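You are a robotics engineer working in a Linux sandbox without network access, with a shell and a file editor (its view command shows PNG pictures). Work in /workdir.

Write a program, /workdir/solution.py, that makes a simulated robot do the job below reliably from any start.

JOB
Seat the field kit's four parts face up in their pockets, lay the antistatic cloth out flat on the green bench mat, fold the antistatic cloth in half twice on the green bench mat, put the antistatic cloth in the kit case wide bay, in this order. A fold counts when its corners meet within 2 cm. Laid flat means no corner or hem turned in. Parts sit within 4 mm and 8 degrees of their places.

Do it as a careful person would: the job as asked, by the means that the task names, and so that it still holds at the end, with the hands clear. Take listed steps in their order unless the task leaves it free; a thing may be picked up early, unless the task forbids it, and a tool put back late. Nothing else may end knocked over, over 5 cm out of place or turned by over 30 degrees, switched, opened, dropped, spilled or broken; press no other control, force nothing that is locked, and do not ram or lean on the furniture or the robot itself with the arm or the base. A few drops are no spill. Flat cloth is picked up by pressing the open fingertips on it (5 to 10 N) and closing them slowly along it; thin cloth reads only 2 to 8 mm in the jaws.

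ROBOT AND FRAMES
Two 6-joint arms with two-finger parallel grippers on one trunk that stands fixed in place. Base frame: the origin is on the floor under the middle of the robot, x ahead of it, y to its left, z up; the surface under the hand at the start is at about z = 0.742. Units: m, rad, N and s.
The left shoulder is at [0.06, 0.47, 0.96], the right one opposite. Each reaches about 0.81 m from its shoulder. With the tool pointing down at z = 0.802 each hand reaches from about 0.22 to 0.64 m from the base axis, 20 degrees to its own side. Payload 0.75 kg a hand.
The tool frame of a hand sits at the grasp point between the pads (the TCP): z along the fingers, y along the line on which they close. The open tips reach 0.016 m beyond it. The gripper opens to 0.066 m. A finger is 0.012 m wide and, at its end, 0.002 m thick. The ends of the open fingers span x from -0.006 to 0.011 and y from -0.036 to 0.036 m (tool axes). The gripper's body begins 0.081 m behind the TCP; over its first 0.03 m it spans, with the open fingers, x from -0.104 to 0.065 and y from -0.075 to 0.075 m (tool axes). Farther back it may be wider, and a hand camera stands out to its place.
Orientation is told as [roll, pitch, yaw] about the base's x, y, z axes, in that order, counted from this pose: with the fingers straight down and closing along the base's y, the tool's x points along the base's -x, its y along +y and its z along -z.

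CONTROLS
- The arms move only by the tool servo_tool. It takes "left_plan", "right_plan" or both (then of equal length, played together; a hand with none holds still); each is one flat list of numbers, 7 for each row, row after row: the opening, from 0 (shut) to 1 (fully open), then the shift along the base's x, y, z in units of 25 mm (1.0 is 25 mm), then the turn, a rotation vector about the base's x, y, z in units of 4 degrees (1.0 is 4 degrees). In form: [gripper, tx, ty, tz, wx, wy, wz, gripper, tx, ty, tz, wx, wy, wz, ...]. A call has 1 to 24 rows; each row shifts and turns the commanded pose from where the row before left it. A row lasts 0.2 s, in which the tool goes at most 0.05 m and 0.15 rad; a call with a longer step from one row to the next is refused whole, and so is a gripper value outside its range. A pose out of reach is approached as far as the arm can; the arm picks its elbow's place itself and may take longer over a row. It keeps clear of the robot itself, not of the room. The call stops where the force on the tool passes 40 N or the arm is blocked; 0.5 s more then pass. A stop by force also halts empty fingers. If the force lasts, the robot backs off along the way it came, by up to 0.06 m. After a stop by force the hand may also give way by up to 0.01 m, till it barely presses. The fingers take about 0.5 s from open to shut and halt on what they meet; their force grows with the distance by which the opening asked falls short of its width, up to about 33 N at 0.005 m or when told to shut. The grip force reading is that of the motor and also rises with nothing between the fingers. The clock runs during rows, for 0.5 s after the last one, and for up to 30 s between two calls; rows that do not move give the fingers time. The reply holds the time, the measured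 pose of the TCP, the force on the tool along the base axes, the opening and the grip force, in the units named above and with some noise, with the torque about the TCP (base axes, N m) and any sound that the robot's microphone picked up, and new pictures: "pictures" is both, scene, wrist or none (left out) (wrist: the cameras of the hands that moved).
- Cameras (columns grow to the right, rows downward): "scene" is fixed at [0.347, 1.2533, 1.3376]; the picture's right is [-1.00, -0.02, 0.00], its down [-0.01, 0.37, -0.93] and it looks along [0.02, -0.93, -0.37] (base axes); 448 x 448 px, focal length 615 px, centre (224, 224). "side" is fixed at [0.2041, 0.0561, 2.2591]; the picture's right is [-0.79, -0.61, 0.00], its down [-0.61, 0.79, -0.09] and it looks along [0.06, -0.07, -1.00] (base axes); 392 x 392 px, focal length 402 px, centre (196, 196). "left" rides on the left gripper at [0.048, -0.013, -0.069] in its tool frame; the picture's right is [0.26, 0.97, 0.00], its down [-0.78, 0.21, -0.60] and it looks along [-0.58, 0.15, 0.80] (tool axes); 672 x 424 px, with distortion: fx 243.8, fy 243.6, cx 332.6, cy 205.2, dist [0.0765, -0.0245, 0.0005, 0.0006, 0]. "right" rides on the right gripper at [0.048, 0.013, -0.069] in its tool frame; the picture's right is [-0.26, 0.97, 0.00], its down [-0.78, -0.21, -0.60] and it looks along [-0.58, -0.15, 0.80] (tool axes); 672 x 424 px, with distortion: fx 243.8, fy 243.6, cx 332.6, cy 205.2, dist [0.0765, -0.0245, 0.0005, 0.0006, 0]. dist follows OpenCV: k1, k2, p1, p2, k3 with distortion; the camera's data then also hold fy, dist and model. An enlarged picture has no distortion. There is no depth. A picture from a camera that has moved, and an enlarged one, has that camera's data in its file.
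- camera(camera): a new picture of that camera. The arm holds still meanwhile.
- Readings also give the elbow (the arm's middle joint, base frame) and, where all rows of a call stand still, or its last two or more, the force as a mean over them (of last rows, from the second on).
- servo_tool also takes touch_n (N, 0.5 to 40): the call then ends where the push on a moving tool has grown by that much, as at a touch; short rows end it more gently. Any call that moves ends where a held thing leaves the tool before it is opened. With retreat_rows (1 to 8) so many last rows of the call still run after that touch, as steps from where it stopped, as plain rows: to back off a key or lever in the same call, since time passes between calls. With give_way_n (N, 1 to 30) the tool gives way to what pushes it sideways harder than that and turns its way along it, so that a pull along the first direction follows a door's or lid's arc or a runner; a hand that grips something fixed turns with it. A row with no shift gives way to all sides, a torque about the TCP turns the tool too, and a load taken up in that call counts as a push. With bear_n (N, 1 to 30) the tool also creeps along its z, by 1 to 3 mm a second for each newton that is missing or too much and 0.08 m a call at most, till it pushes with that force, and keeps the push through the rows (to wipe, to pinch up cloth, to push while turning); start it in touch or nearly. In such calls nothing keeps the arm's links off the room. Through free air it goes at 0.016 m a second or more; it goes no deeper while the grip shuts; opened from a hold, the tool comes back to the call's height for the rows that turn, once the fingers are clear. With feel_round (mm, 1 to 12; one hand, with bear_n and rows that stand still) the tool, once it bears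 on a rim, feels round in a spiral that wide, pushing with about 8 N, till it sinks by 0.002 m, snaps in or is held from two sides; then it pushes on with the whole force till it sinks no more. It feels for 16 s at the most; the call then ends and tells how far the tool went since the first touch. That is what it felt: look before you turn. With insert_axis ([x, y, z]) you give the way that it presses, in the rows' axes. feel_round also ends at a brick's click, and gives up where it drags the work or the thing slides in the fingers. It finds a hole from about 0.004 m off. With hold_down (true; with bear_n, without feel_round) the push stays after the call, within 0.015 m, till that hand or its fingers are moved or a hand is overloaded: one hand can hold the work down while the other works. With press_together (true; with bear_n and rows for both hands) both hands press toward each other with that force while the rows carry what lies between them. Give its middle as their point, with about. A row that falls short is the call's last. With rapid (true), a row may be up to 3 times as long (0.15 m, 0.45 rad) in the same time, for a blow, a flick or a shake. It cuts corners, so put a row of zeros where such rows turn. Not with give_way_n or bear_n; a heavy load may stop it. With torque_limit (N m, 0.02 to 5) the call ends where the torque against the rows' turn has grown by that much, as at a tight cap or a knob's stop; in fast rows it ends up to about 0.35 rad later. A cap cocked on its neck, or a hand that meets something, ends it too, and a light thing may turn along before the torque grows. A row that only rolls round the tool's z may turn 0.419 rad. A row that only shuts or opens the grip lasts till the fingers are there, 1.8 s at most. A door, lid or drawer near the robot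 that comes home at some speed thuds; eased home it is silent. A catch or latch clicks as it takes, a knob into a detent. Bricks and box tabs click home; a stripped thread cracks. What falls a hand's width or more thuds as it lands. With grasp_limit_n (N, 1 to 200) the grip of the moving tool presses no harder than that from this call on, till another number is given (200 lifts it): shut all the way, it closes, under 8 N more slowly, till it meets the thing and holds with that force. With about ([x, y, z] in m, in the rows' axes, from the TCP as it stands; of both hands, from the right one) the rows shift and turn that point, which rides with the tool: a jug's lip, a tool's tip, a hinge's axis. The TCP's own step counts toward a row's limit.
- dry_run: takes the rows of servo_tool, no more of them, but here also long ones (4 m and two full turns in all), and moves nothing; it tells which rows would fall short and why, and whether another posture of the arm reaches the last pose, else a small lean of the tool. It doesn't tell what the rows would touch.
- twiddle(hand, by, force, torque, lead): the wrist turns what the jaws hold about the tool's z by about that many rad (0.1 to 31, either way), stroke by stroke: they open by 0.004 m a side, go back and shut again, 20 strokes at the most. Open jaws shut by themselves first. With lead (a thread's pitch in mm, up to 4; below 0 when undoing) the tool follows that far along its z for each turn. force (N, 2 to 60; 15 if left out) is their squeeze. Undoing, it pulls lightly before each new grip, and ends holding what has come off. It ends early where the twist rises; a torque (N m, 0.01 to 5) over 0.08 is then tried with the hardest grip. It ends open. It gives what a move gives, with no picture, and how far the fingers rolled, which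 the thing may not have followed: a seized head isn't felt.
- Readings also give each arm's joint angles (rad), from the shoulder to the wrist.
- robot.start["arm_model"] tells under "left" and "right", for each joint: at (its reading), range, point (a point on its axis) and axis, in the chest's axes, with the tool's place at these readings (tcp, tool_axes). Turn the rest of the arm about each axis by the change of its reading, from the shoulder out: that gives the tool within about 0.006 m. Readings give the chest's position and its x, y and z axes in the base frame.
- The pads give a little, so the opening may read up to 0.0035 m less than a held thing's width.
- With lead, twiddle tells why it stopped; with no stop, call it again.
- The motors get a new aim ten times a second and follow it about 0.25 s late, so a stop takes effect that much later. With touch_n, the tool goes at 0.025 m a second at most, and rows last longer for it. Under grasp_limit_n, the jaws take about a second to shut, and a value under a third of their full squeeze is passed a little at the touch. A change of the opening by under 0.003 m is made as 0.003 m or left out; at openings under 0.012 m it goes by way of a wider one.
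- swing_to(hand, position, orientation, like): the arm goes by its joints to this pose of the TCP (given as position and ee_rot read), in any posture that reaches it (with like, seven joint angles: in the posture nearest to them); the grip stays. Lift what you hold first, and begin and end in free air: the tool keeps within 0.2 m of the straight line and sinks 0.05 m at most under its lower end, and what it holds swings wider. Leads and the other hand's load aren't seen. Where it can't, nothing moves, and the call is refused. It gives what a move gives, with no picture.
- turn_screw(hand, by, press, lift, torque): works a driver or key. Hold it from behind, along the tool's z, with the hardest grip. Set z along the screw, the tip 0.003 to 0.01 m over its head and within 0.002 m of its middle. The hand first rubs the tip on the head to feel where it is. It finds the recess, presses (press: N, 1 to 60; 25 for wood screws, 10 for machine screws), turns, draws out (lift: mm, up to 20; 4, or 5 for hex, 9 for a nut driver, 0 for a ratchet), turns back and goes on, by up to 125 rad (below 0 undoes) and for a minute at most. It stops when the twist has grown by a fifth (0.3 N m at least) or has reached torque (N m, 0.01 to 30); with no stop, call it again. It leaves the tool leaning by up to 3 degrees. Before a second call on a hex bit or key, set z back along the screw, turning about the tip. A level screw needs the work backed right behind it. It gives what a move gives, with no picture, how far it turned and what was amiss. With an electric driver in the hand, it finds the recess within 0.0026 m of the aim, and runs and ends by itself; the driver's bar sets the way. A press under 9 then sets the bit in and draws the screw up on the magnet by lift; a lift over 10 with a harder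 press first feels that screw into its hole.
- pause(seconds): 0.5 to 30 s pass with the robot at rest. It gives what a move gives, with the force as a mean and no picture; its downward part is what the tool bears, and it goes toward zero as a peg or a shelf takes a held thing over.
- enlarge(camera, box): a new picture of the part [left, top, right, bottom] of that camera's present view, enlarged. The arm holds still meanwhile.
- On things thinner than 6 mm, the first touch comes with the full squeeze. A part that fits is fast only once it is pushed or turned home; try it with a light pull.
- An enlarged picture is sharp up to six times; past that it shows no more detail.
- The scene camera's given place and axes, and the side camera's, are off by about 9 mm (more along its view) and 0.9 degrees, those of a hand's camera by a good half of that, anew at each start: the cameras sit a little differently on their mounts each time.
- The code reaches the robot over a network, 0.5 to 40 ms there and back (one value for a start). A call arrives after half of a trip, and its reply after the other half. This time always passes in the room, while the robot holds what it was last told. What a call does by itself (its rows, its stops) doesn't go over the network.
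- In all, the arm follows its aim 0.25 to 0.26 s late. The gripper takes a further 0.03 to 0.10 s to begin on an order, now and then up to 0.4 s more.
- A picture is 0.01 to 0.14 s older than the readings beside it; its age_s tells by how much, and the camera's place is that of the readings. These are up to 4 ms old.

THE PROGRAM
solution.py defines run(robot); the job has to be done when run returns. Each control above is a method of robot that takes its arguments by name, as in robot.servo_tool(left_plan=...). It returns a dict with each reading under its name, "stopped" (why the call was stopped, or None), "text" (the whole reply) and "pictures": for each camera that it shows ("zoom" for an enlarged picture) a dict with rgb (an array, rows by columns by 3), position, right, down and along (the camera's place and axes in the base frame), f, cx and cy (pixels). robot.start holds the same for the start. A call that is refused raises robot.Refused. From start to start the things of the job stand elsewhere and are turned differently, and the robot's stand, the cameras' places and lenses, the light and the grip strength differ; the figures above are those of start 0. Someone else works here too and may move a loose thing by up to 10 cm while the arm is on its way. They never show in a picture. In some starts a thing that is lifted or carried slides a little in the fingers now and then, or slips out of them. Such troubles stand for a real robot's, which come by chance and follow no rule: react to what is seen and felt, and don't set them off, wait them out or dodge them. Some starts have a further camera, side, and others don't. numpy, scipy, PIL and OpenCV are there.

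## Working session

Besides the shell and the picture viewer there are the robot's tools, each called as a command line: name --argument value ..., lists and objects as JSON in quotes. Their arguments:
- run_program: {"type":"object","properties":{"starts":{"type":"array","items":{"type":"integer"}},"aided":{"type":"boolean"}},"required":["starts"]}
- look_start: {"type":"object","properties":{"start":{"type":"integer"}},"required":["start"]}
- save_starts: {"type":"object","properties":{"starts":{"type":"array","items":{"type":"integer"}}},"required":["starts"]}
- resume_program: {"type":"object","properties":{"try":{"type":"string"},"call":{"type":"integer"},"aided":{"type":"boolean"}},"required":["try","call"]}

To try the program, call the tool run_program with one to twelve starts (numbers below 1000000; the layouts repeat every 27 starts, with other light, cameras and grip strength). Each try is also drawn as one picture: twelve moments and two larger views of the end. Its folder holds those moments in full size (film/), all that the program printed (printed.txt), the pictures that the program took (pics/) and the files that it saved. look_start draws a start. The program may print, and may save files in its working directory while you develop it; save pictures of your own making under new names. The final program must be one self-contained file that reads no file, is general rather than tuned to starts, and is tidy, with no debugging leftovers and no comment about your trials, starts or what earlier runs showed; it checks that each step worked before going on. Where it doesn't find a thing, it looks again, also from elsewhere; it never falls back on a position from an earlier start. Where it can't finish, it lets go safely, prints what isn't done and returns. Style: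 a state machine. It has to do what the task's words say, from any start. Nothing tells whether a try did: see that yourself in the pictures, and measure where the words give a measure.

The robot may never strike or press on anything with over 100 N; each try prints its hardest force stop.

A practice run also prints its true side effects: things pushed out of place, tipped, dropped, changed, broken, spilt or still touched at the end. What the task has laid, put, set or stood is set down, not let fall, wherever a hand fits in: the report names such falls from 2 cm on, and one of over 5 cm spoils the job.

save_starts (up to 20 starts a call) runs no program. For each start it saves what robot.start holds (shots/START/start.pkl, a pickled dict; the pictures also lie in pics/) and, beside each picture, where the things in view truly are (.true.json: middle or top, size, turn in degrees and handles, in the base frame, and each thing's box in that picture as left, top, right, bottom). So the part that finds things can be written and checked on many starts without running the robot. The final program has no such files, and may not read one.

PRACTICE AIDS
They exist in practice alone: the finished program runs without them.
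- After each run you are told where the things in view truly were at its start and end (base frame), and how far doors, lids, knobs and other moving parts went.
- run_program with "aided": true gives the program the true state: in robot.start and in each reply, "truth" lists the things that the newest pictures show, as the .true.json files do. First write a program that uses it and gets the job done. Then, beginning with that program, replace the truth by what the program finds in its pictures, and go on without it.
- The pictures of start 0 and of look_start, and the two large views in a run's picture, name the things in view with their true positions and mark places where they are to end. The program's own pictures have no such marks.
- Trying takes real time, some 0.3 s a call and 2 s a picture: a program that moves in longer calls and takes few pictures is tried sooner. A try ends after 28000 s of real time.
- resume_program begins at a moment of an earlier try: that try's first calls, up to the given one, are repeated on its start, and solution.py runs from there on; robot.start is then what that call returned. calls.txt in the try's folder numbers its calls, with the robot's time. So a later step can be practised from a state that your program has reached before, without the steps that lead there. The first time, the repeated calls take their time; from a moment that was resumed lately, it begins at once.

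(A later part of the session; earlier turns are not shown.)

```bash
cd /workdir && cat src/60_flatten.py src/dev_draw.py src/dev_log.py
```

```text
# ---------------------------------------------------------------- laying the cloth flat

def tip_pinches(tip, bite=0.028):
    return [Pinch(tip.point, tip.inward, bite), Pinch(tip.point, tip.inward, bite + 0.014)]


def top_layer_pinches(tip):
    return [Pinch(tip.point, tip.inward, 0.04 + inset, -inset) for inset in (0.004, 0.012, 0.02)]


def edge_pinches(shape, index, bites=(0.02, 0.028, 0.038)):
    return [Pinch(*shape.edge(index), bite) for bite in bites]


def assign_hands(rig, mat, one, other):
    """Which hand takes which list of pinches, or None if neither way works."""
    for left, right in sorted([(one, other), (other, one)], key=lambda pair: pair[1][0].edge[1] - pair[0][0].edge[1]):
        if (abs(wrap(heading(left[0].edge - right[0].edge) - np.pi / 2)) < 1.7
                and plan_pinches(rig, mat, {rig.left: left[0], rig.right: right[0]})):
            return {rig.left: left, rig.right: right}
    return None


def hem_holds(rig, mat, shape, luck):
    """Two-handed holds on the straight edges that leave a square corner, the most promising first."""
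    holds = []
    for tip, sense in itertools.product([tip for tip in shape.tips if tip.square], (1, -1)):
        last, end = shape.straight_from(tip, sense)
        length, bow = distance(tip.point, shape.point(last)), shape.bow(tip.index, last)
        if not 0.23 < length < 0.37:
            continue
        whole = bool(end and end.square and length > 0.31)
        inset = sense * (8 if whole else 10)
        hands = assign_hands(rig, mat, edge_pinches(shape, tip.index + inset),
                             tip_pinches(end) if end and end.angle < 1.3 else edge_pinches(shape, last - inset))
        if hands:
            skew = abs(wrap(heading(tip.point - shape.point(last)) - np.pi / 2, np.pi))
            holds.append((min(length, 0.335) + 0.04 * whole - bow - 0.04 * skew + luck.normal(0, 0.005), hands, whole and skew < 0.5))
    return [hold[1:] for hold in sorted(holds, key=lambda hold: -hold[0])]


def diagonal_hold(rig, mat, shape):
    """For cloth drawn out long: its leading end, and a hem a little way from the trailing corner."""
    if shape.length < 0.37 or len(shape.tips) < 2:
        return None
    ends = max(itertools.combinations(shape.tips, 2), key=lambda pair: distance(pair[0].point, pair[1].point))
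    trailing, leading = sorted(ends, key=lambda tip: tip.point[1])
    if not 1.0 < trailing.angle < 2.0:
        return None
    steps = max((shape.straight_from(trailing, sense)[0] - trailing.index for sense in (1, -1)), key=abs)
    index = trailing.index + np.sign(steps) * int(np.clip(abs(steps) - 3, 16, 40))
    return assign_hands(rig, mat, tip_pinches(leading), edge_pinches(shape, index))


def outlying_tip(rig, mat, shape, luck):
    """A corner that sticks out of the heap and that the right hand can take."""
    drawn = shape.centre[1] > mat.right
    tips = sorted(shape.tips, key=lambda tip: tip.angle - 6 * distance(tip.point, shape.centre)
                  + 8 * tip.point[1] * drawn + luck.normal(0, 0.25))
    tips += [Tip(index, *shape.edge(index), np.pi) for index in luck.integers(len(shape.points), size=12)]
    return next((tip for tip in tips if tip.point[1] > mat.right - 0.24 and tip_pinches(tip)[0].plan(rig.right, mat)), None)


def side_tip(rig, mat, shape):
    """The corner farthest from the long axis of drawn-out cloth, if the right hand can take it."""
    if shape.length < 0.37 or len(shape.tips) < 3:
        return None
    one, other = max(itertools.combinations([tip.point for tip in shape.tips], 2), key=lambda pair: distance(*pair))
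    tip = max(shape.tips, key=lambda tip: abs(cross(other - one, tip.point - one)))
    return tip if top_layer_pinches(tip)[0].plan(rig.right, mat) else None


def fetch_back(rig, mat, shape, luck):
    """Cloth that lies beyond the right hand's reach is lifted by the left and laid on the mat."""
    arm = rig.left
    spots = shape.centre + luck.normal(0, 0.03, (30, 2))
    pinches = [Pinch(spot, left_of(direction(arm.bearing(spot))), 0.05, -0.005) for spot in spots if shape.holds(spot)]
    if not take_up(rig, mat, {arm: [pinch for pinch in pinches if pinch.plan(arm, mat)][:3]}):
        raise Trouble("the cloth can't be taken up")
    start, end = arm.pose()[0][:2], mat.centre + [-0.1, 0.02]
    if rig.move({arm: [within_reach(arm, at(point, mat.level + height), arm.yaw, mat) for point, height in
                       ((start, 0.15), (start, 0.33), (end + [0, 0.06], 0.33), (end + [0, 0.03], 0.15), (end, 0.03))]}, 0.15):
        raise Trouble("the cloth is caught")
    let_go(rig, [arm])
    return end


def draw_out(rig, mat, tip, pinches):
    """Lifts the cloth by one corner and draws it out over the mat, so that another corner trails."""
    arm = rig.right
    if not take_up(rig, mat, {arm: pinches}):
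        return tip.point
    start, first_yaw = arm.pose()[0][:2], arm.yaw
    yaw = 0.5 + wrap(first_yaw + np.pi / 2 - heading(tip.inward) - 0.5, np.pi)
    top, end = mat.centre + [-0.09, -0.36], mat.centre + [-0.09, 0.18]

    def through(stations):
        return {arm: [within_reach(arm, at(point, mat.level + height), turned, mat) for point, height, turned in stations]}
    stop = rig.move(through([(start, 0.15, first_yaw), ((start + top) / 2, 0.33, (first_yaw + yaw) / 2), (top, 0.46, yaw)]), 0.2)
    stop = stop or rig.grip({arm: 0}, 3) or rig.move(through(
        [(top + (end - top) * 0.87 * share, 0.45 - 0.41 * share, yaw) for share in (0.25, 0.5, 0.75, 1)] + [(end, 0.012, yaw)]), 0.15)
    if stop:
        raise Trouble("drawing the cloth out: " + stop)
    let_go(rig, [arm], (0, 1))
    return mat.centre + [-0.09, -0.05]


def hang(pair, centre, height):
    """Lifts the cloth clear of the bench and brings it square to the robot above the given point."""
    pair.carry([(pair.centre + (centre - pair.centre) * share, min(level, height), pair.angle + (np.pi / 2 - pair.angle) * share)
                for share, level in ((0.05, 0.13), (0.3, 0.25), (0.65, height), (1, height))], 0.17)
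    pair.rig.grip({arm: 0 for arm in pair.rig.arms}, 3)


def lay_out(rig, mat, hands, depth, backwards=False):
    """Hangs the cloth from both hands and lays it down, drawing it smooth. Tells whether it was taken up."""
    held = take_up(rig, mat, hands)
    if not held:
        return False
    pair = Pair(rig, mat, held)
    y = mat.left - 0.025 - max(CLOTH_SIDE, pair.span + 0.02) / 2
    first, last = (mat.near + depth + 0.07, mat.near + 0.045) if backwards else (mat.near - 0.005, mat.near + depth + 0.015)
    hang(pair, np.array([first, y]), depth + 0.05)
    stations = [(0, depth + 0.01), (0.3, depth * 0.73)]
    stations += [(0.6, depth * 0.38), (0.88, 0.04), (1, 0.012)] if backwards else [(0.6, depth * 0.48), (0.88, 0.08), (1, 0.04)]
    pair.carry([(np.array([first + (last - first) * share, y]), height, np.pi / 2) for share, height in stations], 0.12)
    let_go(rig, rig.arms, (np.sign(last - first), 0))
    return True


def lies_flat(shape, mat, leeway):
    """Whether the outline is the full square, on the mat. Leeway, from 0 to 1, allows for ripples and raised corners."""
    corners = shape.corners()
    sides = np.linalg.norm(corners - np.roll(corners, 1, 0), axis=1)
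    missing = max(np.linalg.norm(shape.points - corner, axis=1).min() for corner in corners)
    overhang = (abs(mat.to_local(corners)) - MAT_HALF).max()
    log('flat?', shape.cover, sides, missing, overhang)
    return (shape.cover > 0.955 - 0.022 * leeway and sides.min() > CLOTH_SIDE - 0.015 - 0.008 * leeway
            and missing < 0.016 + 0.005 * leeway and overhang < 0.004)


class Spreader:
    """Chooses and does the next move that opens the cloth further."""

    def __init__(self, rig, mat):
        self.rig, self.mat, self.luck = rig, mat, np.random.default_rng(0)
        self.best, self.idle, self.backwards, self.slanted, self.hemmed = 0.0, 0, False, False, False

    def step(self, shape):
        """Returns where the cloth should lie afterwards."""
        rig, mat = self.rig, self.mat
        if shape.points[:, 1].max() > mat.left + 0.08:
            return fetch_back(rig, mat, shape, self.luck)
        self.idle = 0 if shape.cover > min(self.best + 0.04, 0.8) else self.idle + 1
        self.best = max(self.best, shape.cover)
        holds = hem_holds(rig, mat, shape, self.luck) if shape.cover > (0.56 if self.hemmed else 0.38) else []
        diagonal = None if holds or shape.cover < max(0.42 * self.slanted, 0.56 * self.hemmed) else diagonal_hold(rig, mat, shape)
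        self.slanted = bool(diagonal)
        if self.idle > 3 or not (holds or diagonal):
            doubled = self.idle > 1 or self.hemmed and shape.cover < 0.56
            self.best, self.idle = (0.0, 0) if self.idle > 3 else (self.best, self.idle)
            self.hemmed, tip = False, doubled and side_tip(rig, mat, shape)
            if tip:
                tag('side')  # dev
                self.best, self.idle = 0.0, 0
                return draw_out(rig, mat, tip, top_layer_pinches(tip))
            tag('drag')  # dev
            tip = outlying_tip(rig, mat, shape, self.luck)
            if tip is None:
                return fetch_back(rig, mat, shape, self.luck)
            return draw_out(rig, mat, tip, tip_pinches(tip) + top_layer_pinches(tip)[1:2])
        hands, clean = holds[0] if holds else (diagonal, False)
        self.hemmed = bool(holds)
        self.backwards = clean and shape.cover > 0.88 and not self.backwards
        tag('back' if self.backwards else 'hem' if holds else 'kite')  # dev
        laid = lay_out(rig, mat, hands, CLOTH_SIDE - 0.02 if holds else 0.28, self.backwards)
        return mat.centre + [-0.05, 0] if laid else shape.centre

    def unfold(self, shape):
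        """Opens a poor fold by lifting the top layer at its open corner."""
        self.best, self.idle, self.backwards = 0.0, 0, False
        tip = min(shape.tips, key=lambda tip: distance(tip.point, shape.corners()[1]))
        tag('unfold')  # dev
        return draw_out(self.rig, self.mat, tip, top_layer_pinches(tip))


class X: brush=0.0075; gx=0.545; gy=-0.008; most=1.85; low=0.025; side=0.01; ridges=[(0.016,0.054),(0.018,0.06),(0.028,0.06)]; lay=[(0.225,1.0),(0.15,0.8),(0.1,0.56),(0.05,0.3),(0.015,0.12),(0,0)]; over=0.01; caught=0.005; after=0.0; pleat=0.004; drop=0.003; force2=7; arc=[(0.1,0.023,0.045,-0.35,0.1),(0.27,0.073,0.06,-0.95,0.3),(0.45,0.113,0.055,-1.3,0.5),(0.72,0.103,0.045,-0.87,0.7),(0.92,0.058,0.04,-0.43,0.8),(0.99,0.013,0.03,-0.09,0.8),(1,0,0.013,0,0.8)]; lefty=-0.1; slant=0.33; show=2; even2=0.007; round=[(0.25,0.045,0.03),(0.6,0.05,0.03),(1,0,0.025),(1,0,0.012)]; band=0.045; rub=4; shy=0.003; even=0.0085; aside=0.002; bias=0.004; close=0.0004; attempts=2; across=0.9; step=0.006; margin2=0.008; lead=0.0025; sink=0.001; maxroll=0.3; pics={}; force=5; thick=0.002; inset2=0.024; bite2=0.021; biteM=0.03; inM=0.01; highM=0.05; out2=0.002; biteC=0.036; high=0.1; way=1.0; stretch=0.002; vary=None
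def peek(rig,arm,what): rig.robot.camera(camera=arm.name); log('peek',what,K())
class W: k=0; tag='heap'; robot=None
def log(*a): W.robot.say(*a)
def tag(t): W.tag=t
def K(): return (np.array(W.robot.truth['antistatic cloth']['own_corners'])*1e3-[0,0,742]).round().astype(int).tolist() if 'antistatic cloth' in W.robot.truth else None
def spread():
    if not K(): return None
    k=np.array(K(),float); d=np.linalg.norm(k[:,None]-k,axis=-1); return np.sort(d[np.triu_indices(4,1)]).round().astype(int).tolist()
def xy():
    if not K(): return [0]*6
    k=np.array(K(),float)[:,:2]; d=np.linalg.norm(k[:,None]-k,axis=-1); return np.sort(d[np.triu_indices(4,1)]).round().astype(int).tolist()
def charted(chart,rgb,mat): W.ch,W.im,W.mat=chart,np.clip(rgb,0,255).astype(np.uint8),mat
def seen(rig,sh):
    t=W.robot.truth.get('antistatic cloth'); W.title=W.tag+(' %.2f'%sh.cover if sh else '')
    if t:
        for p in t['own_corners']: cv2.circle(W.im,tuple(W.ch.cells(p).round().astype(int).tolist()),3,(0,0,255),-1)
        W.title+=' %.2f'%t['lies_open']
    if sh: log('SEEN',W.k+1,W.title,K(),[(round(np.degrees(t.angle))) for t in sh.tips])
    W.k+=1; draw()
def draw(marks=()):
    if not hasattr(W,'title'): return
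    for p,line,o in marks:
        n=direction(line+np.pi/2)*o/2; cv2.line(W.im,*[tuple(W.ch.cells(q).round().astype(int).tolist()) for q in (p-n,p+n)],(255,255,0),2)
    y0=int(W.ch.cells([0,W.mat.centre[1]-0.5])[0]); im=W.im[20:380,max(y0,0):y0+510][::-1,::-1].copy(); cv2.putText(im,W.title,(5,28),0,1.0,(255,0,0),2)
    cv2.imwrite('m%02d.png'%W.k,im[:,:,::-1])
def zoom(rig,a,p,size):
    v=rig.look(a); px=v.pixels(at(p,0.745)); r=size/2*243/np.linalg.norm(at(p,0.745)-v.position)
    if v.inside(px,5): rig.robot.enlarge(camera=a.name,box=[int(max(px[0]-r*1.58,0)),int(max(px[1]-r,0)),int(min(px[0]+r*1.58,671)),int(min(px[1]+r,423))])
def scene_zoom(rig,p,size):
    pic=rig.robot.start['pictures']['scene']; ax=np.array([pic['right'],pic['down'],pic['along']]); l=ax@(p-np.array(pic['position'])); c=l[:2]/l[2]*pic['f']+[pic['cx'],pic['cy']]; r=size/2*pic['f']/l[2]
    rig.robot.enlarge(camera='scene',box=[int(max(c[0]-r,0)),int(max(c[1]-r,0)),int(min(c[0]+r,447)),int(min(c[1]+r,447))])
def saved(rig,mat): W.robot.save(dict({a.name:(a.offsets,a.mount,a.gains,a.fingers) for a in rig.arms},mat=None if mat is None else [*mat.numbers(),mat.level]))
def guarded(body,resume=False):
    def run(robot):
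        import traceback
        W.robot=robot=Logged(robot); W.hist=[]; W.mat=None; rig=None
        try:
            if resume: rig,mat=resumed(robot)
            else: rig=Rig(robot); mat=survey(rig); log('mat',mat.numbers(),mat.level)
            W.mat=mat; W.rig=rig; mat.case=Frame(*mat.to_base([0.028,0.362]),mat.yaw); body(rig,mat)
        except Exception as e: log(traceback.format_exc() if not isinstance(e,Trouble) else e); W.hist.append('EXC '+repr(e)[:90])
        print(robot.t,*W.hist); saved(rig,W.mat)
    return run
def rel(part):
    T=W.robot.truth
    if part.name not in T: return None
    t,c=T[part.name],T['kit case']; p=Frame(*c['centre'][:2],np.radians(c['yaw']+180)).to_local(t['centre'])
    return [float(x) for x in [round(1e3*(p[0]-part.pocket[0]),1),round(1e3*(p[1]-part.pocket[1]),1),round(1e3*(p[2]-0.748-part.size[2]/2)),round(float(np.degrees(wrap(np.radians(t['yaw']-c['yaw']),part.period or 1e-9)))),t["tilt"]]]
def report(job):
    sh,rig=job.shape,job.rig
    if W.tag in('F1','F2','ST','BR'):
        sp=spread(); W.hist.append('%s:%s'%(W.tag,sp and (xy()[:2] if W.tag=='F1' else '%d/%d'%(xy()[-1],sp[-1])))); log('RES',W.tag,K(),(sh.corners()*1e3).round().astype(int).tolist(),round(sh.cover,3))
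        zoom(rig,rig.left if W.tag=='ST' else rig.right,sh.centre,0.4 if W.tag=='F1' else 0.3)
    else: W.hist.append(W.tag[0]+'%d'%min(sh.cover*10,9))


import pickle, time
class Logged:
    def __init__(s,robot):
        s.robot=robot; s.start=robot.start; s.Refused=robot.Refused; s.log=[('start',{},robot.start,None)]; s.truth={}; s.f=open('log.txt','w'); s.upd(robot.start); s.t=0; s.t0=time.time()
    def upd(s,r):
        for t in r.get('truth',[]) or []: s.truth[t['name']]=t
    def __getattr__(s,name):
        def f(**kw):
            r=getattr(s.robot,name)(**kw); s.upd(r); s.t=r.get('time',s.t)
            s.log.append((name,kw,r,None))
            if r['stopped'] and 'as much as was asked' not in r['stopped']: s.say('STOP',r['stopped'][:200])
            return r
        return f
    def say(s,*a):
        with np.printoptions(precision=4,suppress=True,linewidth=200): print(len(s.log)-1,'t%.0f'%s.t,*[round(x,4) if isinstance(x,float) else x for x in a],file=s.f,flush=True)
    def save(s,extra=None):
        s.say('real',time.time()-s.t0)
        out=[]
        for n,kw,r,_ in s.log:
            r=dict(r); r['pictures']={c:dict(p,rgb=cv2.imencode('.jpg',p['rgb'],[1,97,cv2.IMWRITE_JPEG_SAMPLING_FACTOR,cv2.IMWRITE_JPEG_SAMPLING_FACTOR_444])[1]) for c,p in (r.get('pictures') or {}).items()}; out.append((n,kw,r))
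        pickle.dump((out,extra),open('log.pkl','wb'))
```

```bash
cd /workdir && cat src/10_geometry.py src/30_rig.py
```

```text
import itertools
import re

import cv2
import numpy as np
from scipy.ndimage import gaussian_filter1d, map_coordinates
from scipy.optimize import least_squares
from scipy.spatial.transform import Rotation

UP = np.array([0.0, 0.0, 1.0])
TOOL_DOWN = np.diag([-1.0, 1.0, -1.0])
TIP_LENGTH = 0.016
FULL_OPENING = 0.066


class Trouble(Exception):
    """A step went wrong; the state machine decides how to go on."""


# ---------------------------------------------------------------- geometry

def unit(v):
    return np.asarray(v, float) / (np.linalg.norm(v) + 1e-12)


def wrap(angle, period=2 * np.pi):
    return (angle + period / 2) % period - period / 2


def heading(v):
    return float(np.arctan2(v[1], v[0]))


def cross(a, b):
    return a[..., 0] * b[..., 1] - a[..., 1] * b[..., 0]


def distance(a, b):
    return float(np.linalg.norm(np.asarray(a)[:2] - np.asarray(b)[:2]))


def left_of(v):
    return np.array([-v[1], v[0]])


def direction(angle):
    return np.array([np.cos(angle), np.sin(angle)])


def at(xy, z):
    return np.array([xy[0], xy[1], z], float)


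def turn(vector):
    return cv2.Rodrigues(np.asarray(vector, float).reshape(3, 1))[0]


def turn_vector(matrix):
    return Rotation.from_matrix(matrix).as_rotvec()


def about(axis, angle):
    return turn(np.eye(3)[axis] * angle)


def tool_axes(yaw, tilt=0.0):
    """Fingers down, facing along yaw, leaning forward by tilt."""
    return about(2, yaw) @ about(1, -tilt) @ TOOL_DOWN


class Frame:
    """Place and turn of a thing that lies on the bench."""

    def __init__(self, x, y, yaw):
        self.centre, self.yaw = np.array([x, y], float), float(yaw)
        self.axes = about(2, self.yaw)[:2, :2]

    def to_base(self, points):
        points = np.array(points, float)
        points[..., :2] = points[..., :2] @ self.axes.T + self.centre
        return points

    def to_local(self, points):
        points = np.array(points, float)
        points[..., :2] = (points[..., :2] - self.centre) @ self.axes
        return points

    def numbers(self):
        return np.r_[self.centre, self.yaw]


class Kinematics:
    """One arm, elbow up. Joints: azimuth, elevation, elbow bend, forearm roll, wrist bend, tool roll."""

    FLANGE = np.array([[0.0, 0.0, 1.0], [0.0, 1.0, 0.0], [-1.0, 0.0, 0.0]])
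    LOWEST = np.array([-2.9, 0.18, 0.5, -1.9, 0.2, -2.97])
    HIGHEST = np.array([2.9, 2.6, 2.75, 1.9, 2.1, 2.97])

    def __init__(self, model, chest):
        shoulder, elbow, wrist = np.array(model["point"])[[1, 3, 5]]
        self.shoulder = shoulder + chest
        self.upper = np.linalg.norm(elbow - shoulder)
        self.fore = np.linalg.norm(wrist - elbow)
        self.hand = np.linalg.norm(model["tcp"] - wrist)

    def forward(self, q):
        upper = about(2, q[0]) @ about(1, -q[1])
        fore = upper @ about(1, q[2])
        axes = fore @ about(0, q[3]) @ about(1, q[4]) @ about(0, q[5]) @ self.FLANGE
        return self.shoulder + self.upper * upper[:, 0] + self.fore * fore[:, 0] + self.hand * axes[:, 2], axes

    def inverse(self, position, axes):
        reach = position - self.hand * axes[:, 2] - self.shoulder
        cosine = (reach @ reach - self.upper ** 2 - self.fore ** 2) / (2 * self.upper * self.fore)
        bend = np.arccos(np.clip(cosine, -1, 1))
        elevation = (np.arctan2(reach[2], np.hypot(*reach[:2]))
                     + np.arctan2(self.fore * np.sin(bend), self.upper + self.fore * np.cos(bend)))
        azimuth = heading(reach)
        m = (about(2, azimuth) @ about(1, bend - elevation)).T @ axes @ self.FLANGE.T
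        return np.array([azimuth, elevation, bend, np.arctan2(m[1, 0], -m[2, 0]),
                         np.arccos(np.clip(m[0, 0], -1, 1)), np.arctan2(m[0, 1], m[0, 2])])

    def allows(self, q):
        return bool(np.all(q > self.LOWEST) and np.all(q < self.HIGHEST))


# ---------------------------------------------------------------- arms

HAND_BALLS = np.array([[0, 0, -0.02, 0.015], [0, 0, -0.06, 0.035], [0, 0, -0.11, 0.045], [0, 0.05, -0.11, 0.032],
                       [0, -0.05, -0.11, 0.032], [-0.075, 0, -0.12, 0.038], [0.046, 0, -0.095, 0.025],
                       [0, 0, -0.165, 0.045], [0, 0, -0.215, 0.045]])

FINGER_TIP = np.array([[-0.0025, 0, 0.016], [0.0074, 0, 0.016], [0.0074, 0.002, 0.016]])
FINGER_ROOT = np.array([[-0.03, 0, -0.075], [0.024, 0, -0.05], [0.026, 0.05, -0.055]])


class Arm:
    """One arm. Poses are those of the point between the fingertips, corrected by the calibration."""

    TIP = np.array([0.0025, 0.0, TIP_LENGTH])
    SLACK = np.array([0.002, 0.008, 0.005, 0.003, 0.004, 0.002])

    def __init__(self, name, start):
        self.name = name
        self.side = 1 if name == "left" else -1
        self.kin = Kinematics(start["arm_model"][name], np.array(start["chest position"]))
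        self.offsets = np.zeros(6)
        self.trail = np.zeros(6)
        self.opening = FULL_OPENING
        self.yaw = 0.0
        self.gains = np.ones(3, np.float32)
        self.fingers = None
        self.read(start)
        position, axes = self.kin.forward(self.joints)
        eye, eye_axes = self.told_eye(start["pictures"][name])
        self.told_mount = (eye - position) @ axes, axes.T @ eye_axes
        self.mount = self.told_mount

    @staticmethod
    def told_eye(picture):
        axes = np.array([picture["right"], picture["down"], picture["along"]]).T
        return np.array(picture["position"]), Rotation.from_matrix(axes).as_matrix()

    def read(self, reply):
        axes = Rotation.from_euler("xyz", reply[self.name + "_ee_rot"]).as_matrix() @ TOOL_DOWN
        self.joints = self.kin.inverse(np.array(reply[self.name + "_position"]), axes)
        self.gap = reply[self.name + "_finger_gap"]

    def pose(self):
        position, axes = self.kin.forward(self.joints + self.offsets)
        return position + axes @ self.TIP, axes

    def joints_for(self, tip, axes):
        return self.kin.inverse(tip - axes @ self.TIP, axes) - self.offsets

    def reaches(self, tip, axes):
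        return self.kin.allows(self.joints_for(tip, axes))

    def bearing(self, point):
        return heading(np.asarray(point)[:2] - self.kin.shoulder[:2])

    def leaning(self, tip, yaw, least=0.0, most=0.8):
        """The most upright pose facing along yaw that reaches the point, or None."""
        for tilt in np.arange(least, most + 0.01, 0.05):
            if self.reaches(tip, tool_axes(yaw, tilt)):
                return tip, tool_axes(yaw, tilt)
        return None

    def joints_at(self, picture):
        eye, eye_axes = self.told_eye(picture)
        axes = eye_axes @ self.told_mount[1].T
        return self.kin.inverse(eye - axes @ self.told_mount[0], axes)

    def eye(self, joints):
        position, axes = self.kin.forward(joints + self.offsets)
        return position + axes @ self.mount[0], axes @ self.mount[1]

    def view(self, picture):
        view = View(picture, *self.eye(self.joints_at(picture)))
        view.rgb = view.rgb * self.gains
        view.hidden = self.fingers if self.gap > 0.06 and self.fingers is not None else self.finger_wedges(picture)
        return view

    def finger_wedges(self, picture):
        """The parts of a picture that the fingers may cover at their present gap."""
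        view = View(picture, *self.mount)
        mask = np.zeros(view.rgb.shape[:2], np.uint8)
        for side in (1, -1):
            points = (np.linspace(FINGER_TIP, FINGER_ROOT, 12).reshape(-1, 3) + [0, self.gap / 2, 0]) * [1, side, 1]
            cv2.fillConvexPoly(mask, cv2.convexHull(view.pixels(points).round().astype(np.int32)), 1)
        return grow(mask, 3)

    def rows(self, poses, opening):
        """Servo rows through the poses; each joint is led by the slack that it trails with."""
        joints = self.joints
        position, axes = self.kin.forward(joints + self.SLACK * self.trail)
        rows = []
        for pose in poses:
            wanted = joints if pose is None else self.joints_for(*pose)
            self.trail = np.clip(self.trail + (wanted - joints) / 0.003, -1, 1)
            joints = wanted
            next_position, next_axes = self.kin.forward(joints + self.SLACK * self.trail)
            shift, spin = next_position - position, turn_vector(next_axes @ axes.T)
            shift *= min(1, 0.049 / (np.linalg.norm(shift) + 1e-9))
            spin *= min(1, 0.148 / (np.linalg.norm(spin) + 1e-9))
            position, axes = position + shift, turn(spin) @ axes
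            rows += [opening / FULL_OPENING, *(shift / 0.025), *(spin / np.radians(4))]
        return [float(value) for value in rows]


def hand_gap(one, other):
    """The room between two grippers in these poses."""
    first, second = (tip + HAND_BALLS[:, :3] @ axes.T for tip, axes in (one, other))
    return (np.linalg.norm(first[:, None] - second, axis=-1) - HAND_BALLS[:, 3] - HAND_BALLS[:, 3:]).min()


class Rig:
    """Both arms and the calls that move them."""

    ROW_TIME = 0.2
    MOST_ROWS = 24

    def __init__(self, robot):
        self.robot = robot
        self.left, self.right = Arm("left", robot.start), Arm("right", robot.start)
        self.arms = self.left, self.right

    def play(self, poses, **options):
        """Plays equally long lists of poses (None: stand still). Returns why it stopped, or None."""
        done, setbacks = 0, 0
        while done < len(next(iter(poses.values()))):
            plans = {arm.name + "_plan": arm.rows(path[done:done + self.MOST_ROWS], arm.opening)
                     for arm, path in poses.items()}
            reply = self.robot.servo_tool(**plans, **options)
            for arm in self.arms:
                arm.read(reply)
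            if not reply["stopped"]:
                short = re.search(r"out of reach[^\n]*? row (\d+)", reply["text"])
                if short: log('SHORT', reply["text"][short.start():][:170].split('\n')[0].replace('approached as far as the arm can', ''))  # dev
                done += int(short.group(1)) if short else self.MOST_ROWS
                continue
            row = re.search(r"in row (\d+)", reply["stopped"])
            setbacks += 1
            if not row or setbacks > 2 or "left the tool" not in reply["stopped"]:
                return reply["stopped"]
            done += int(row.group(1)) - 1
        return None

    def shift(self, steps, **options):
        """Plays plain rows, each an opening, a shift and perhaps a turn of the commanded pose."""
        def row(opening, shift, spin=np.zeros(3)):
            return [float(value) for value in (opening / FULL_OPENING, *(shift / 0.025), *(spin / np.radians(4)))]
        reply = self.robot.servo_tool(**options, **{arm.name + "_plan": sum((row(*step) for step in rows), [])
                                                    for arm, rows in steps.items()})
        for arm in self.arms:
            arm.read(reply)
        for arm, rows in steps.items():
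            arm.opening = rows[-1][0]
        return reply["stopped"]

    def move(self, paths, speed=0.18, **options):
        """Moves the given arms together through their waypoints, in straight lines."""
        poses = {arm: [] for arm in paths}
        last = {arm: arm.pose() for arm in paths}
        for goals in zip(*paths.values()):
            steps = {arm: (goal[0] - last[arm][0], turn_vector(goal[1] @ last[arm][1].T))
                     for arm, goal in zip(paths, goals)}
            count = max(int(np.ceil(max(np.linalg.norm(shift) / (speed * self.ROW_TIME), np.linalg.norm(spin) / 0.12, 1)))
                        for shift, spin in steps.values())
            for (arm, (shift, spin)), goal in zip(steps.items(), goals):
                tip, axes = last[arm]
                poses[arm] += [(tip + shift * s, turn(spin * s) @ axes) for s in np.arange(1, count + 1) / count]
                last[arm] = goal
        return self.play(poses, **options)

    def travel(self, goals, speed=0.22):
        """A move through free air. After a stop the hands rise a little and try once more."""
        if self.move({arm: [goal] for arm, goal in goals.items()}, speed):
            steps = {arm: 0.03 * (UP - at(direction(arm.bearing(arm.pose()[0])), 0)) for arm in goals}
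            self.move({arm: [(arm.pose()[0] + step, arm.pose()[1])] for arm, step in steps.items()})
            stop = self.move({arm: [goal] for arm, goal in goals.items()}, speed / 2)
            if stop:
                raise Trouble("on the way: " + stop)

    def settle(self, goals, within=0.0015, tries=5):
        """Corrects what friction leaves between the tools and their goals."""
        for _ in range(tries):
            astray = {arm: [goal] for arm, goal in goals.items() if self.miss(arm, goal) > within}
            if not astray or self.move(astray):
                break

    def creep(self, arm, tip, ways):
        """Goes the last millimetres only forwards along the ways, so that no joint turns back against its friction."""
        for _ in range(10):
            left = np.maximum(ways @ (tip - arm.pose()[0]), 0)
            left *= left > [X.close, X.close, 0.001]
            if not left.any() or self.shift({arm: [(arm.opening, 0.6 * left @ ways)]}):
                break
        return tip - arm.pose()[0]

    @staticmethod
    def miss(arm, goal):
        tip, axes = arm.pose()
        return max(np.linalg.norm(goal[0] - tip), 0.08 * np.linalg.norm(turn_vector(goal[1] @ axes.T)))

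    def grip(self, openings, rows=1, **options):
        for arm, opening in openings.items():
            arm.opening = float(np.clip(opening, 0, FULL_OPENING))
        return self.play({arm: [None] * rows for arm in openings}, **options)

    def picture(self, arm):
        self.grip({arm: arm.opening})
        return self.robot.camera(camera=arm.name)["pictures"][arm.name]

    def look(self, arm):
        return arm.view(self.picture(arm))
```

```bash
cd /workdir && cat src/42_kit.py src/43_seat.py
```

```text
# ---------------------------------------------------------------- seeing the kit

FOAM_HEIGHT = 0.022
POCKET_FLOOR = 0.008
BAY_FLOOR = 0.004
BAY_CENTRE = np.array([0.037, 0.0])
BAY_HALF = 0.108


class Body:
    """Place and axes of a solid thing, and how well its outline fitted."""

    def __init__(self, position, axes):
        self.position, self.axes = position, axes
        self.misfit, self.support = np.inf, 0

    def moved(self, change):
        return Body(self.position + self.axes @ change[:3], self.axes @ turn(change[3:]))

    def local(self, points):
        return (np.asarray(points) - self.position) @ self.axes

    def frame(self):
        return Frame(*self.position[:2], heading(self.axes[:, 0]))

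    def tilt(self):
        return float(np.arccos(np.clip(self.axes[2, 2], -1, 1)))


class Solid:
    """A box or a drum with rounded edges, which is found by its outline."""

    def __init__(self, size, rounding, drum=False):
        self.size, self.drum = np.array(size), drum
        ways = np.array([unit(way) for way in itertools.product((-1, 0, 1), repeat=3) if any(way)])
        core = np.array(list(itertools.product((-1, 1), repeat=3))) * (self.size / 2 - rounding)
        self.points = (core[:, None] + rounding * ways).reshape(-1, 3)
        if drum:
            section = self.points[abs(self.points[:, 1] - core[0, 1]) < 1e-9] * [1, 0, 1]
            self.points = np.vstack([section @ about(2, angle) for angle in np.arange(0, np.pi, np.pi / 24)])

    def clearance(self, body, points):
        """How far the nearest of the points is from the solid."""
        local = abs(body.local(points))
        if self.drum:
            local[:, 0], local[:, 1] = np.hypot(local[:, 0], local[:, 1]), 0
        beyond = local - self.size / 2
        return (np.linalg.norm(np.maximum(beyond, 0), axis=1) + np.minimum(beyond.max(1), 0)).min()

    def beyond(self, view, body, rays):
        """How many pixels the rays pass outside the body's outline."""
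        local = (body.position + self.points @ body.axes.T - view.position) @ view.axes
        flat = local[:, :2] / np.maximum(local[:, 2:], 0.005)
        hull = flat[cv2.convexHull(flat.astype(np.float32), returnPoints=False)[:, 0]]
        steps = np.roll(hull, -1, 0) - hull
        steps /= np.linalg.norm(steps, axis=1, keepdims=True) + 1e-12
        return cross(rays[:, None, :2] - hull, steps).max(1) * view.focal[0]

    def fit(self, view, rays, guess, spread, scales=(8.0, 1.0)):
        """The pose that fits the outline; spread tells how far it may stray along and about its own axes."""
        change = np.zeros(6)
        if len(rays) < 12:
            return guess.moved(change)
        for scale in scales:
            def weighed(x):
                found = self.beyond(view, guess.moved(x * spread), rays)
                return np.r_[np.sign(found) * scale * np.sqrt(np.log1p((found / scale) ** 2)), 2 * x]
            change = least_squares(weighed, change, max_nfev=15).x
        body = guess.moved(change * spread)
        found = abs(self.beyond(view, body, rays))
        body.misfit, body.support = np.minimum(found, 3).mean(), int((found < 1.5).sum())
        return body


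class Patch:
    """A coloured patch in a picture: the rays along its outline, and those through the marks within it."""

    def __init__(self, rays, marks, middle):
        self.rays, self.marks, self.middle = rays, marks, middle


class Part(Solid):
    """A part of the kit; period is the turn after which it fits its pocket again."""

    def __init__(self, name, size, tint, pocket, period):
        super().__init__(size, 0.003, period == 0)
        self.name, self.tint, self.pocket, self.period = name, np.array(tint), np.array(pocket), period

    def patches(self, view):
        red, blue, bright = tints(view.rgb)
        strength = (red * self.tint[0] + blue * self.tint[1]) / (self.tint @ self.tint)
        mask = (strength > 0.5) & (abs(wrap(np.arctan2(blue, red) - heading(self.tint))) < 0.4) & (bright > 30)
        channels = np.array([self.tint[0], 0, self.tint[1]], np.float32)
        signal = smooth(view.rgb @ (channels - channels.mean()), 0.6)
        for group in blobs(grow(mask & ~view.hidden, 4), 150)[:4]:
            patch = np.zeros(mask.shape, np.uint8)
            cv2.fillConvexPoly(patch, cv2.convexHull(np.argwhere(mask & group)[:, ::-1].astype(np.int32)), 1)
            points = outline(patch)
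            points = points[::1 + len(points) // 200]
            normals = outward(patch, points)
            clear = view.inside(points, 4) & (sample(view.hidden.astype(float), points + 2 * normals) == 0)
            clear &= sample(mask.astype(float), points - normals) > 0.5
            marks = shrink(patch, 2) & (strength < 0.4) & (np.hypot(red, blue) < 0.5 * np.linalg.norm(self.tint)) & ~view.hidden
            if clear.sum() > 12:
                yield Patch(view.rays(sharpen(signal, points[clear], normals[clear], 3.0)),
                            view.rays(np.argwhere(marks)[:, ::-1]), view.rays(points.mean(0)))

    def seat(self, case):
        """The part's pose when it sits in its pocket."""
        frame = case.frame()
        return Body(at(frame.to_base(self.pocket), bench_under(case) + POCKET_FLOOR + self.size[2] / 2), about(2, frame.yaw))

    def refind(self, view, guess, spread, scales=(8.0, 1.0)):
        """The part near where it is expected."""
        rays = np.vstack([np.zeros((0, 3))] + [patch.rays for patch in self.patches(view)])
        return self.fit(view, rays[abs(self.beyond(view, guess, rays)) < 4 * scales[0]], guess, spread, scales)


CASE = Solid((0.3, 0.228, 0.026), 0.0)
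PARTS = [Part("fuse pack", (0.05, 0.022, 0.034), (1.1, -0.2), (-0.1112, -0.024), np.pi),
         Part("cord reel", (0.049, 0.049, 0.032), (-0.97, -0.55), (-0.1112, -0.0752), 0),
         Part("strap tester", (0.036, 0.056, 0.034), (-0.6, 0.52), (-0.1112, 0.0744), np.pi),
         Part("earthing block", (0.04, 0.04, 0.035), (0.19, -1.3), (-0.1112, 0.017), np.pi / 2)]


def bench_under(case):
    return case.position[2] - CASE.size[2] / 2


def dark_and_bench(rgb):
    bench, bright = bench_mask(rgb), tints(rgb)[2]
    return ~bench & (bright < 0.7 * np.percentile(bright, 85)), bench


def refind_case(view, guess, slack):
    """The case within some slack of the guess, from the edges where it stands out against the bench."""
    dark, bench = dark_and_bench(view.rgb)
    points = np.vstack([np.zeros((0, 2))] + [outline(patch)[::3] for patch in blobs(dark & ~view.hidden, 400)])
    normals = outward(dark, points)
    clear = view.inside(points, 6) & (sample(bench.astype(float), points + 4 * normals) > 0.9)
    clear &= sample(grow(view.hidden, 3).astype(float), points) == 0
    rays = view.rays(sharpen(smooth(view.rgb[..., 1], 0.6), points[clear], normals[clear], 3.0))
    guess = Body(guess.position, about(2, guess.frame().yaw))
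    pixels = slack * view.focal[0] / (view.position[2] - guess.position[2])
    rays = rays[abs(CASE.beyond(view, guess, rays)) < 2 * pixels + 3]
    return CASE.fit(view, rays, guess, np.array([slack, slack, min(slack / 3, 0.001), 0.003, 0.003, 4 * slack]), (pixels + 1, 1.0))


def find_case(view, level):
    """The dark oblong that has bench all round it, or None."""
    chart = Chart(view.position[:2] - 0.5, view.position[:2] + 0.7, level + CASE.size[2], 0.005)
    rgb, shown = chart.draw(view)
    dark, bench = (cv2.remap(mask.astype(np.float32), view.pixels(chart.points).astype(np.float32), None, cv2.INTER_LINEAR)
                   for mask in dark_and_bench(view.rgb))
    grid = np.stack(np.meshgrid(*[np.arange(-44, 45) * chart.step] * 2, indexing="ij"), -1)
    found = []
    for yaw in np.arange(-0.7, 0.71, 0.07):
        outside = (abs(Frame(0, 0, yaw).to_local(grid)) - CASE.size[:2] / 2).max(-1)
        score = cv2.filter2D((dark - bench) * shown, -1, np.where(outside < 0, 1.0, -3.0 * (outside < 0.02)))
        found.append((score.max(), yaw, *chart.places(np.unravel_index(score.argmax(), score.shape)[::-1])))
    score, yaw, x, y = max(found)
    case = refind_case(view, Body(np.array([x, y, level + CASE.size[2] / 2]), about(2, yaw)), 0.012)
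    log('case', score, case.position, case.frame().yaw, case.misfit, case.support)
    return case if score > 1800 and case.support > 50 else None


def ground_under(point, case):
    """The height of what a part at this point stands on."""
    local = case.frame().to_local(point[:2])
    if np.any(abs(local) > CASE.size[:2] / 2):
        return bench_under(case)
    return bench_under(case) + (BAY_FLOOR if local[0] > BAY_CENTRE[0] - BAY_HALF else (POCKET_FLOOR + FOAM_HEIGHT) / 2)


def find_part(view, part, case):
    """The likeliest sighting of the part, or None."""
    found = []
    for patch in part.patches(view):
        point = case.position
        for _ in range(2):
            point = meet_level(view.position, view.axes @ patch.middle, ground_under(point, case) + part.size[2] / 2)
        if distance(point, case.position) > 0.45:
            continue
        bodies = [part.fit(view, patch.rays, Body(point, about(2, yaw)), np.array([0.02, 0.02, 0.003, 0.01, 0.01, 1.0]), (2.0,))
                  for yaw in np.arange(0, part.period + 0.01, 0.8)]
        body = min(bodies, key=lambda body: body.misfit)
        found.append((body.misfit - 0.8 * (len(patch.marks) > 5) - 0.002 * min(body.support, 100), body))
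    score, body = min(found, key=lambda entry: entry[0], default=(np.inf, None))
    return body if score < 0.6 else None


# ---------------------------------------------------------------- seating the parts

GRIP_DEPTH = 0.013
FINGER_SKIN = np.array([[x, y * (0.002 + 0.55 * z), -z] for x in (-0.009, 0, 0.009) for y in (0, 1) for z in (0, 0.008, 0.016)])
RUN_UP = np.array([0.005, 0.004, 0.009])
SEARCH = 0.0007 * np.array([[0, 0], [0, 0], [0, 0], [1, 0], [0, 1], [-1, 0], [0, -1], [1, 1], [-1, -1], [1, -1], [-1, 1], [2, 0]])
DRIFT = np.array([-0.0008, -0.0002])


def camera_above(arm, point, height, tilt):
    axes = tool_axes(0.0, tilt)
    return at(point, height) + axes @ (arm.TIP - arm.mount[0]), axes


class Kit:
    """The case and its parts, as last seen, and the left hand's work on them."""

    def __init__(self, rig, mat):
        self.rig, self.mat, self.arm = rig, mat, rig.left
        self.case, self.places, self.drifts = None, {}, []

    def front_edge(self):
        return self.case.frame().to_base([-CASE.size[0] / 2, 0]) if self.case else np.array([self.mat.near + 0.1, self.mat.left + 0.14])

    def view_from(self, offset, tilt, highest=0.44):
        arm = self.arm
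        arm.opening = FULL_OPENING
        point = self.front_edge() + offset
        poses = (camera_above(arm, point, self.mat.level + height, tilt) for height in np.arange(highest, 0.2, -0.02))
        pose = next((pose for pose in poses if arm.reaches(*pose)), None)
        self.rig.travel({arm: pose or overhead(arm, point, tilt), self.rig.right: parked(self.rig.right)})
        return self.rig.look(arm)

    def locate(self, wanted):
        """Looks for the case and the wanted parts, from further places while something is missing."""
        self.places, settled = {}, False
        for offset, tilt in (((0, 0), -0.17), ((0, 0), -0.17), ((0, 0.1), -0.1), ((0, -0.12), -0.1),
                             ((0, 0), 0.25), ((-0.08, 0.2), 0.0), ((-0.05, -0.25), 0.1)):
            view = self.view_from(offset, tilt)
            case = None if settled else find_case(view, self.mat.level - MAT_THICKNESS)
            self.case = case or self.case
            settled = settled or (case is not None and abs(view.position[0] - self.front_edge()[0]) < 0.03)
            for part in PARTS if settled else ():
                place = self.places.get(part) or find_part(view, part, self.case)
                self.places.update({part: place} if place else {})
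            if settled and all(part in self.places for part in wanted):
                return
        raise Trouble("the case or a part isn't to be seen")

    def in_pocket(self, part, view):
        place = part.refind(view, part.seat(self.case), np.array([0.003, 0.003, 0.005, 0.05, 0.05, 0.05 * (not part.drum)]), (2.0, 1.0))
        seat = part.seat(self.case)
        twist = wrap(place.frame().yaw - seat.frame().yaw, part.period) if part.period else 0.0
        off = abs(seat.local(place.position))
        log('seat?', part.name, seat.local(place.position) * 1e3, np.degrees(twist), np.degrees(place.tilt()), place.misfit, place.support)
        return place.support > 25 and max(off.max() / 0.005, abs(twist) / 0.14, place.tilt() / 0.19) < 1

    def unseated(self):
        """The parts that aren't seen in their pockets, from either of two places."""
        parts = PARTS
        for offset in ((0.0, -0.05), (0.0, 0.06)):
            if parts:
                view = self.view_from(offset, -0.1, 0.3)
                case = refind_case(view, self.case, 0.01)
                self.case = case if case.support > 40 else self.case
                parts = [part for part in parts if not self.in_pocket(part, view)]
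        return parts

    def grasps(self, part, place):
        """Ways to take the part: the room left round the fingers, the width held and the tool's pose."""
        bearing = self.arm.bearing(place.position)
        others = [(CASE, self.case)] if ground_under(place.position, self.case) == bench_under(self.case) else []
        others += [(other, body) for other, body in self.places.items() if other is not part]
        for quarters in np.arange(0, 4, 0.25 if part.drum else 1):
            axes = place.axes @ tool_axes(quarters * np.pi / 2)
            twist = wrap(heading(-axes[:, 0]) - bearing)
            width = part.size[1 - int(quarters) % 2]
            tip = place.position + place.axes[:, 2] * (part.size[2] / 2 - GRIP_DEPTH)
            skin = FINGER_SKIN + [0, min(width + 0.012, FULL_OPENING) / 2, 0]
            skin = tip + np.vstack([skin, skin * [1, -1, 1]]) @ axes.T
            room = min(solid.clearance(body, skin) for solid, body in others) if others else 1.0
            crosswise = part.period == np.pi and quarters % 2 == 1
            if abs(twist) < 1.9 and self.arm.reaches(tip, axes):
                yield min(room, 0.004) - 0.003 * crosswise - 0.0005 * abs(twist), width, (tip, axes)

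    def pick(self, part):
        """Takes the part, looking at it twice more on the way down. Returns its pose in the hand."""
        rig, arm = self.rig, self.arm
        place = self.places[part]
        for height in (0.075, 0.035, None):
            best = max(self.grasps(part, place), key=lambda grasp: grasp[0], default=None)
            if best is None or best[0] < -0.006:
                raise Trouble("there is no room to take the " + part.name)
            _, width, (tip, axes) = best
            if height:
                rig.travel({arm: (tip + height * UP, axes)})
                view = rig.look(arm)
                seen = part.refind(view, place, np.array([0.01, 0.01, 0.001, 0.01, 0.01, 0.2 * (not part.drum)]))
                log('close', part.name, (seen.position - place.position) * 1e3, seen.misfit, seen.support, best[0], width)
                if seen.support < 40 or seen.misfit > 1.6:
                    raise Trouble("the %s isn't where it was" % part.name)
                place = Body(at(seen.position, place.position[2]), about(2, seen.frame().yaw))
        arm.opening = min(width + 0.012, FULL_OPENING)
        rig.move({arm: [(tip + 0.022 * UP, axes)]}, 0.06)
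        rig.settle({arm: (tip + 0.02 * UP, axes)}, 0.0015, 3)
        if rig.move({arm: [(tip, axes)]}, 0.05):
            raise Trouble("the fingers met something beside the " + part.name)
        rig.settle({arm: (tip, axes)}, 0.0015, 2)
        rig.grip({arm: 0}, 2)
        log('gripped', (arm.pose()[0] - tip) * 1e3, arm.gap, width)
        if not width - 0.006 < arm.gap < width + 0.003:
            raise Trouble("the fingers missed the " + part.name)
        self.places[part] = place
        quarters = 0 if part.period < np.pi else round(heading(place.axes[:, 0] @ axes @ TOOL_DOWN) / (np.pi / 2))
        return Body(np.array([0, 0, part.size[2] / 2 - GRIP_DEPTH]), tool_axes(0.0).T @ about(2, wrap(quarters * np.pi / 2, np.pi)))

    def still_holds(self, part):
        if self.arm.gap < min(part.size) - 0.008:
            raise Trouble("the %s slipped out of the fingers" % part.name)

    def sight(self, part, held, slack):
        """Sees anew where the case is and how the part sits in the hand."""
        self.still_holds(part)
        view, (tip, axes) = self.rig.look(self.arm), self.arm.pose()
        case = refind_case(view, self.case, slack)
        spread = abs(held.axes.T) @ [0.006, 0.0005, 0.004], abs(held.axes.T) @ [0.004, 0.15, 0.004]
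        body = part.refind(view, Body(tip + axes @ held.position, axes @ held.axes), np.concatenate(spread), (12.0, 4.0, 1.0))
        log('sight', (case.position - self.case.position) * 1e3, case.misfit, case.support, (body.position - tip) @ axes * 1e3,
            np.degrees(turn_vector(axes.T @ body.axes @ held.axes.T)), body.misfit, body.support)
        if case.support < 40:
            raise Trouble("the case isn't where it was")
        if body.support < 30 or body.tilt() > 0.35:
            raise Trouble("the %s has turned in the fingers" % part.name)
        self.case = case
        return Body((body.position - tip) @ axes, axes.T @ body.axes)

    def over_pocket(self, part, held, height):
        """The tool's pose that holds the part this high above its pocket's mouth."""
        seat = part.seat(self.case)
        axes = seat.axes @ held.axes.T
        return seat.position + (FOAM_HEIGHT - POCKET_FLOOR + height) * UP - axes @ held.position, axes

    def carry_over(self, part, held):
        """Carries the part low, yet clear of the others, to above its pocket."""
        tip, axes = self.arm.pose()
        goal, _ = self.over_pocket(part, held, 0.028)
        front = at(0.008 * self.case.axes[:, 0], 0)
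        if self.rig.move({self.arm: [(at(tip, goal[2]), axes)]}, 0.08) is None:
            self.still_holds(part)
            self.rig.travel({self.arm: (goal + front, tool_axes(self.case.frame().yaw))}, 0.12)
        held = self.sight(part, held, 0.012)
        self.rig.travel({self.arm: self.over_pocket(part, held, 0.028)}, 0.1)
        return held

    def insert(self, part, held, nudge):
        """One try to lower the part into its pocket. Returns whether it went in, and its pose in the hand."""
        rig, arm = self.rig, self.arm
        tip, axes = self.over_pocket(part, held, 0.002)
        outwards = direction(arm.bearing(tip))
        ways = -np.array([at(outwards, 0), at(left_of(outwards), 0), UP])
        rig.move({arm: [(tip - 2 * RUN_UP @ ways, axes)]}, 0.06)
        rig.settle({arm: (tip - 2 * RUN_UP @ ways, axes)}, 0.001, 3)
        rig.shift({arm: [(0, RUN_UP @ ways / 2)] * 2})
        held = self.sight(part, held, 0.002)
        tip, axes = self.over_pocket(part, held, 0.002)
        lean = arm.pose()[1] @ (held.position + held.axes[:, 2] * -part.size[2] / 2) - axes @ (held.position + held.axes[:, 2] * -part.size[2] / 2)
        miss = rig.creep(arm, tip - lean + (nudge - np.median(self.drifts, 0)) @ ways[:2], ways)
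        log('crept', miss * 1e3, np.degrees(turn_vector(arm.pose()[1] @ axes.T)), rel(part))
        if np.linalg.norm(miss[:2]) > 0.001:
            return False, held
        start, floor = arm.pose()[0], self.over_pocket(part, held, POCKET_FLOOR - FOAM_HEIGHT)[0][2]
        for sent in np.arange(0.004, 0.03, 0.004):
            stop = rig.shift({arm: [(0, -0.002 * UP)] * 2})
            height = arm.pose()[0][2]
            log('down', (arm.pose()[0] - tip) * 1e3, (height - floor) * 1e3, (height - start[2] + sent) * 1e3)
            if stop or height < floor + 0.002 or height > start[2] - sent + 0.004:
                break
        self.still_holds(part)
        if height > floor + 0.007:
            self.drifts.append(0.8 * ways[:2] @ (arm.pose()[0] - start))
            rig.move({arm: [(at(arm.pose()[0], start[2] + 0.008), axes)]}, 0.06)
        return height <= floor + 0.007, held

    def let_go(self):
        arm = self.arm
        self.rig.grip({arm: arm.gap + 0.006}, 2)
        self.rig.move({arm: [shifted(arm, 0.045 * UP)]}, 0.06)

    def seat(self, part):
        """Takes the part to its pocket. Tells whether it is then seen to sit there."""
        held = self.carry_over(part, self.pick(part))
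        self.drifts = [DRIFT]
        for nudge in SEARCH:
            entered, held = self.insert(part, held, nudge)
            if entered:
                self.let_go()
                self.arm.opening = FULL_OPENING
                view = self.rig.look(self.arm)
                self.case = refind_case(view, self.case, 0.006)
                log('TRUE', rel(part))
                return self.in_pocket(part, view)
        raise Trouble("the %s won't go into its pocket" % part.name)

    def put_back(self, part):
        """Stands a part that is still held where it was taken from, and lifts the hand."""
        arm = self.arm
        if arm.opening == 0 and arm.gap > 0.01 and part in self.places:
            place = self.places[part].position
            tip, axes = arm.pose()
            goal = place + (part.size[2] / 2 - GRIP_DEPTH + 0.001) * UP
            high = max(tip[2], goal[2] + 0.05 * (distance(tip, goal) > 0.02))
            self.rig.move({arm: [(at(tip, high), axes), (at(goal, high), axes)]}, 0.1)
            self.rig.move({arm: [(goal, axes)]}, touch_n=12)
        self.let_go()
```

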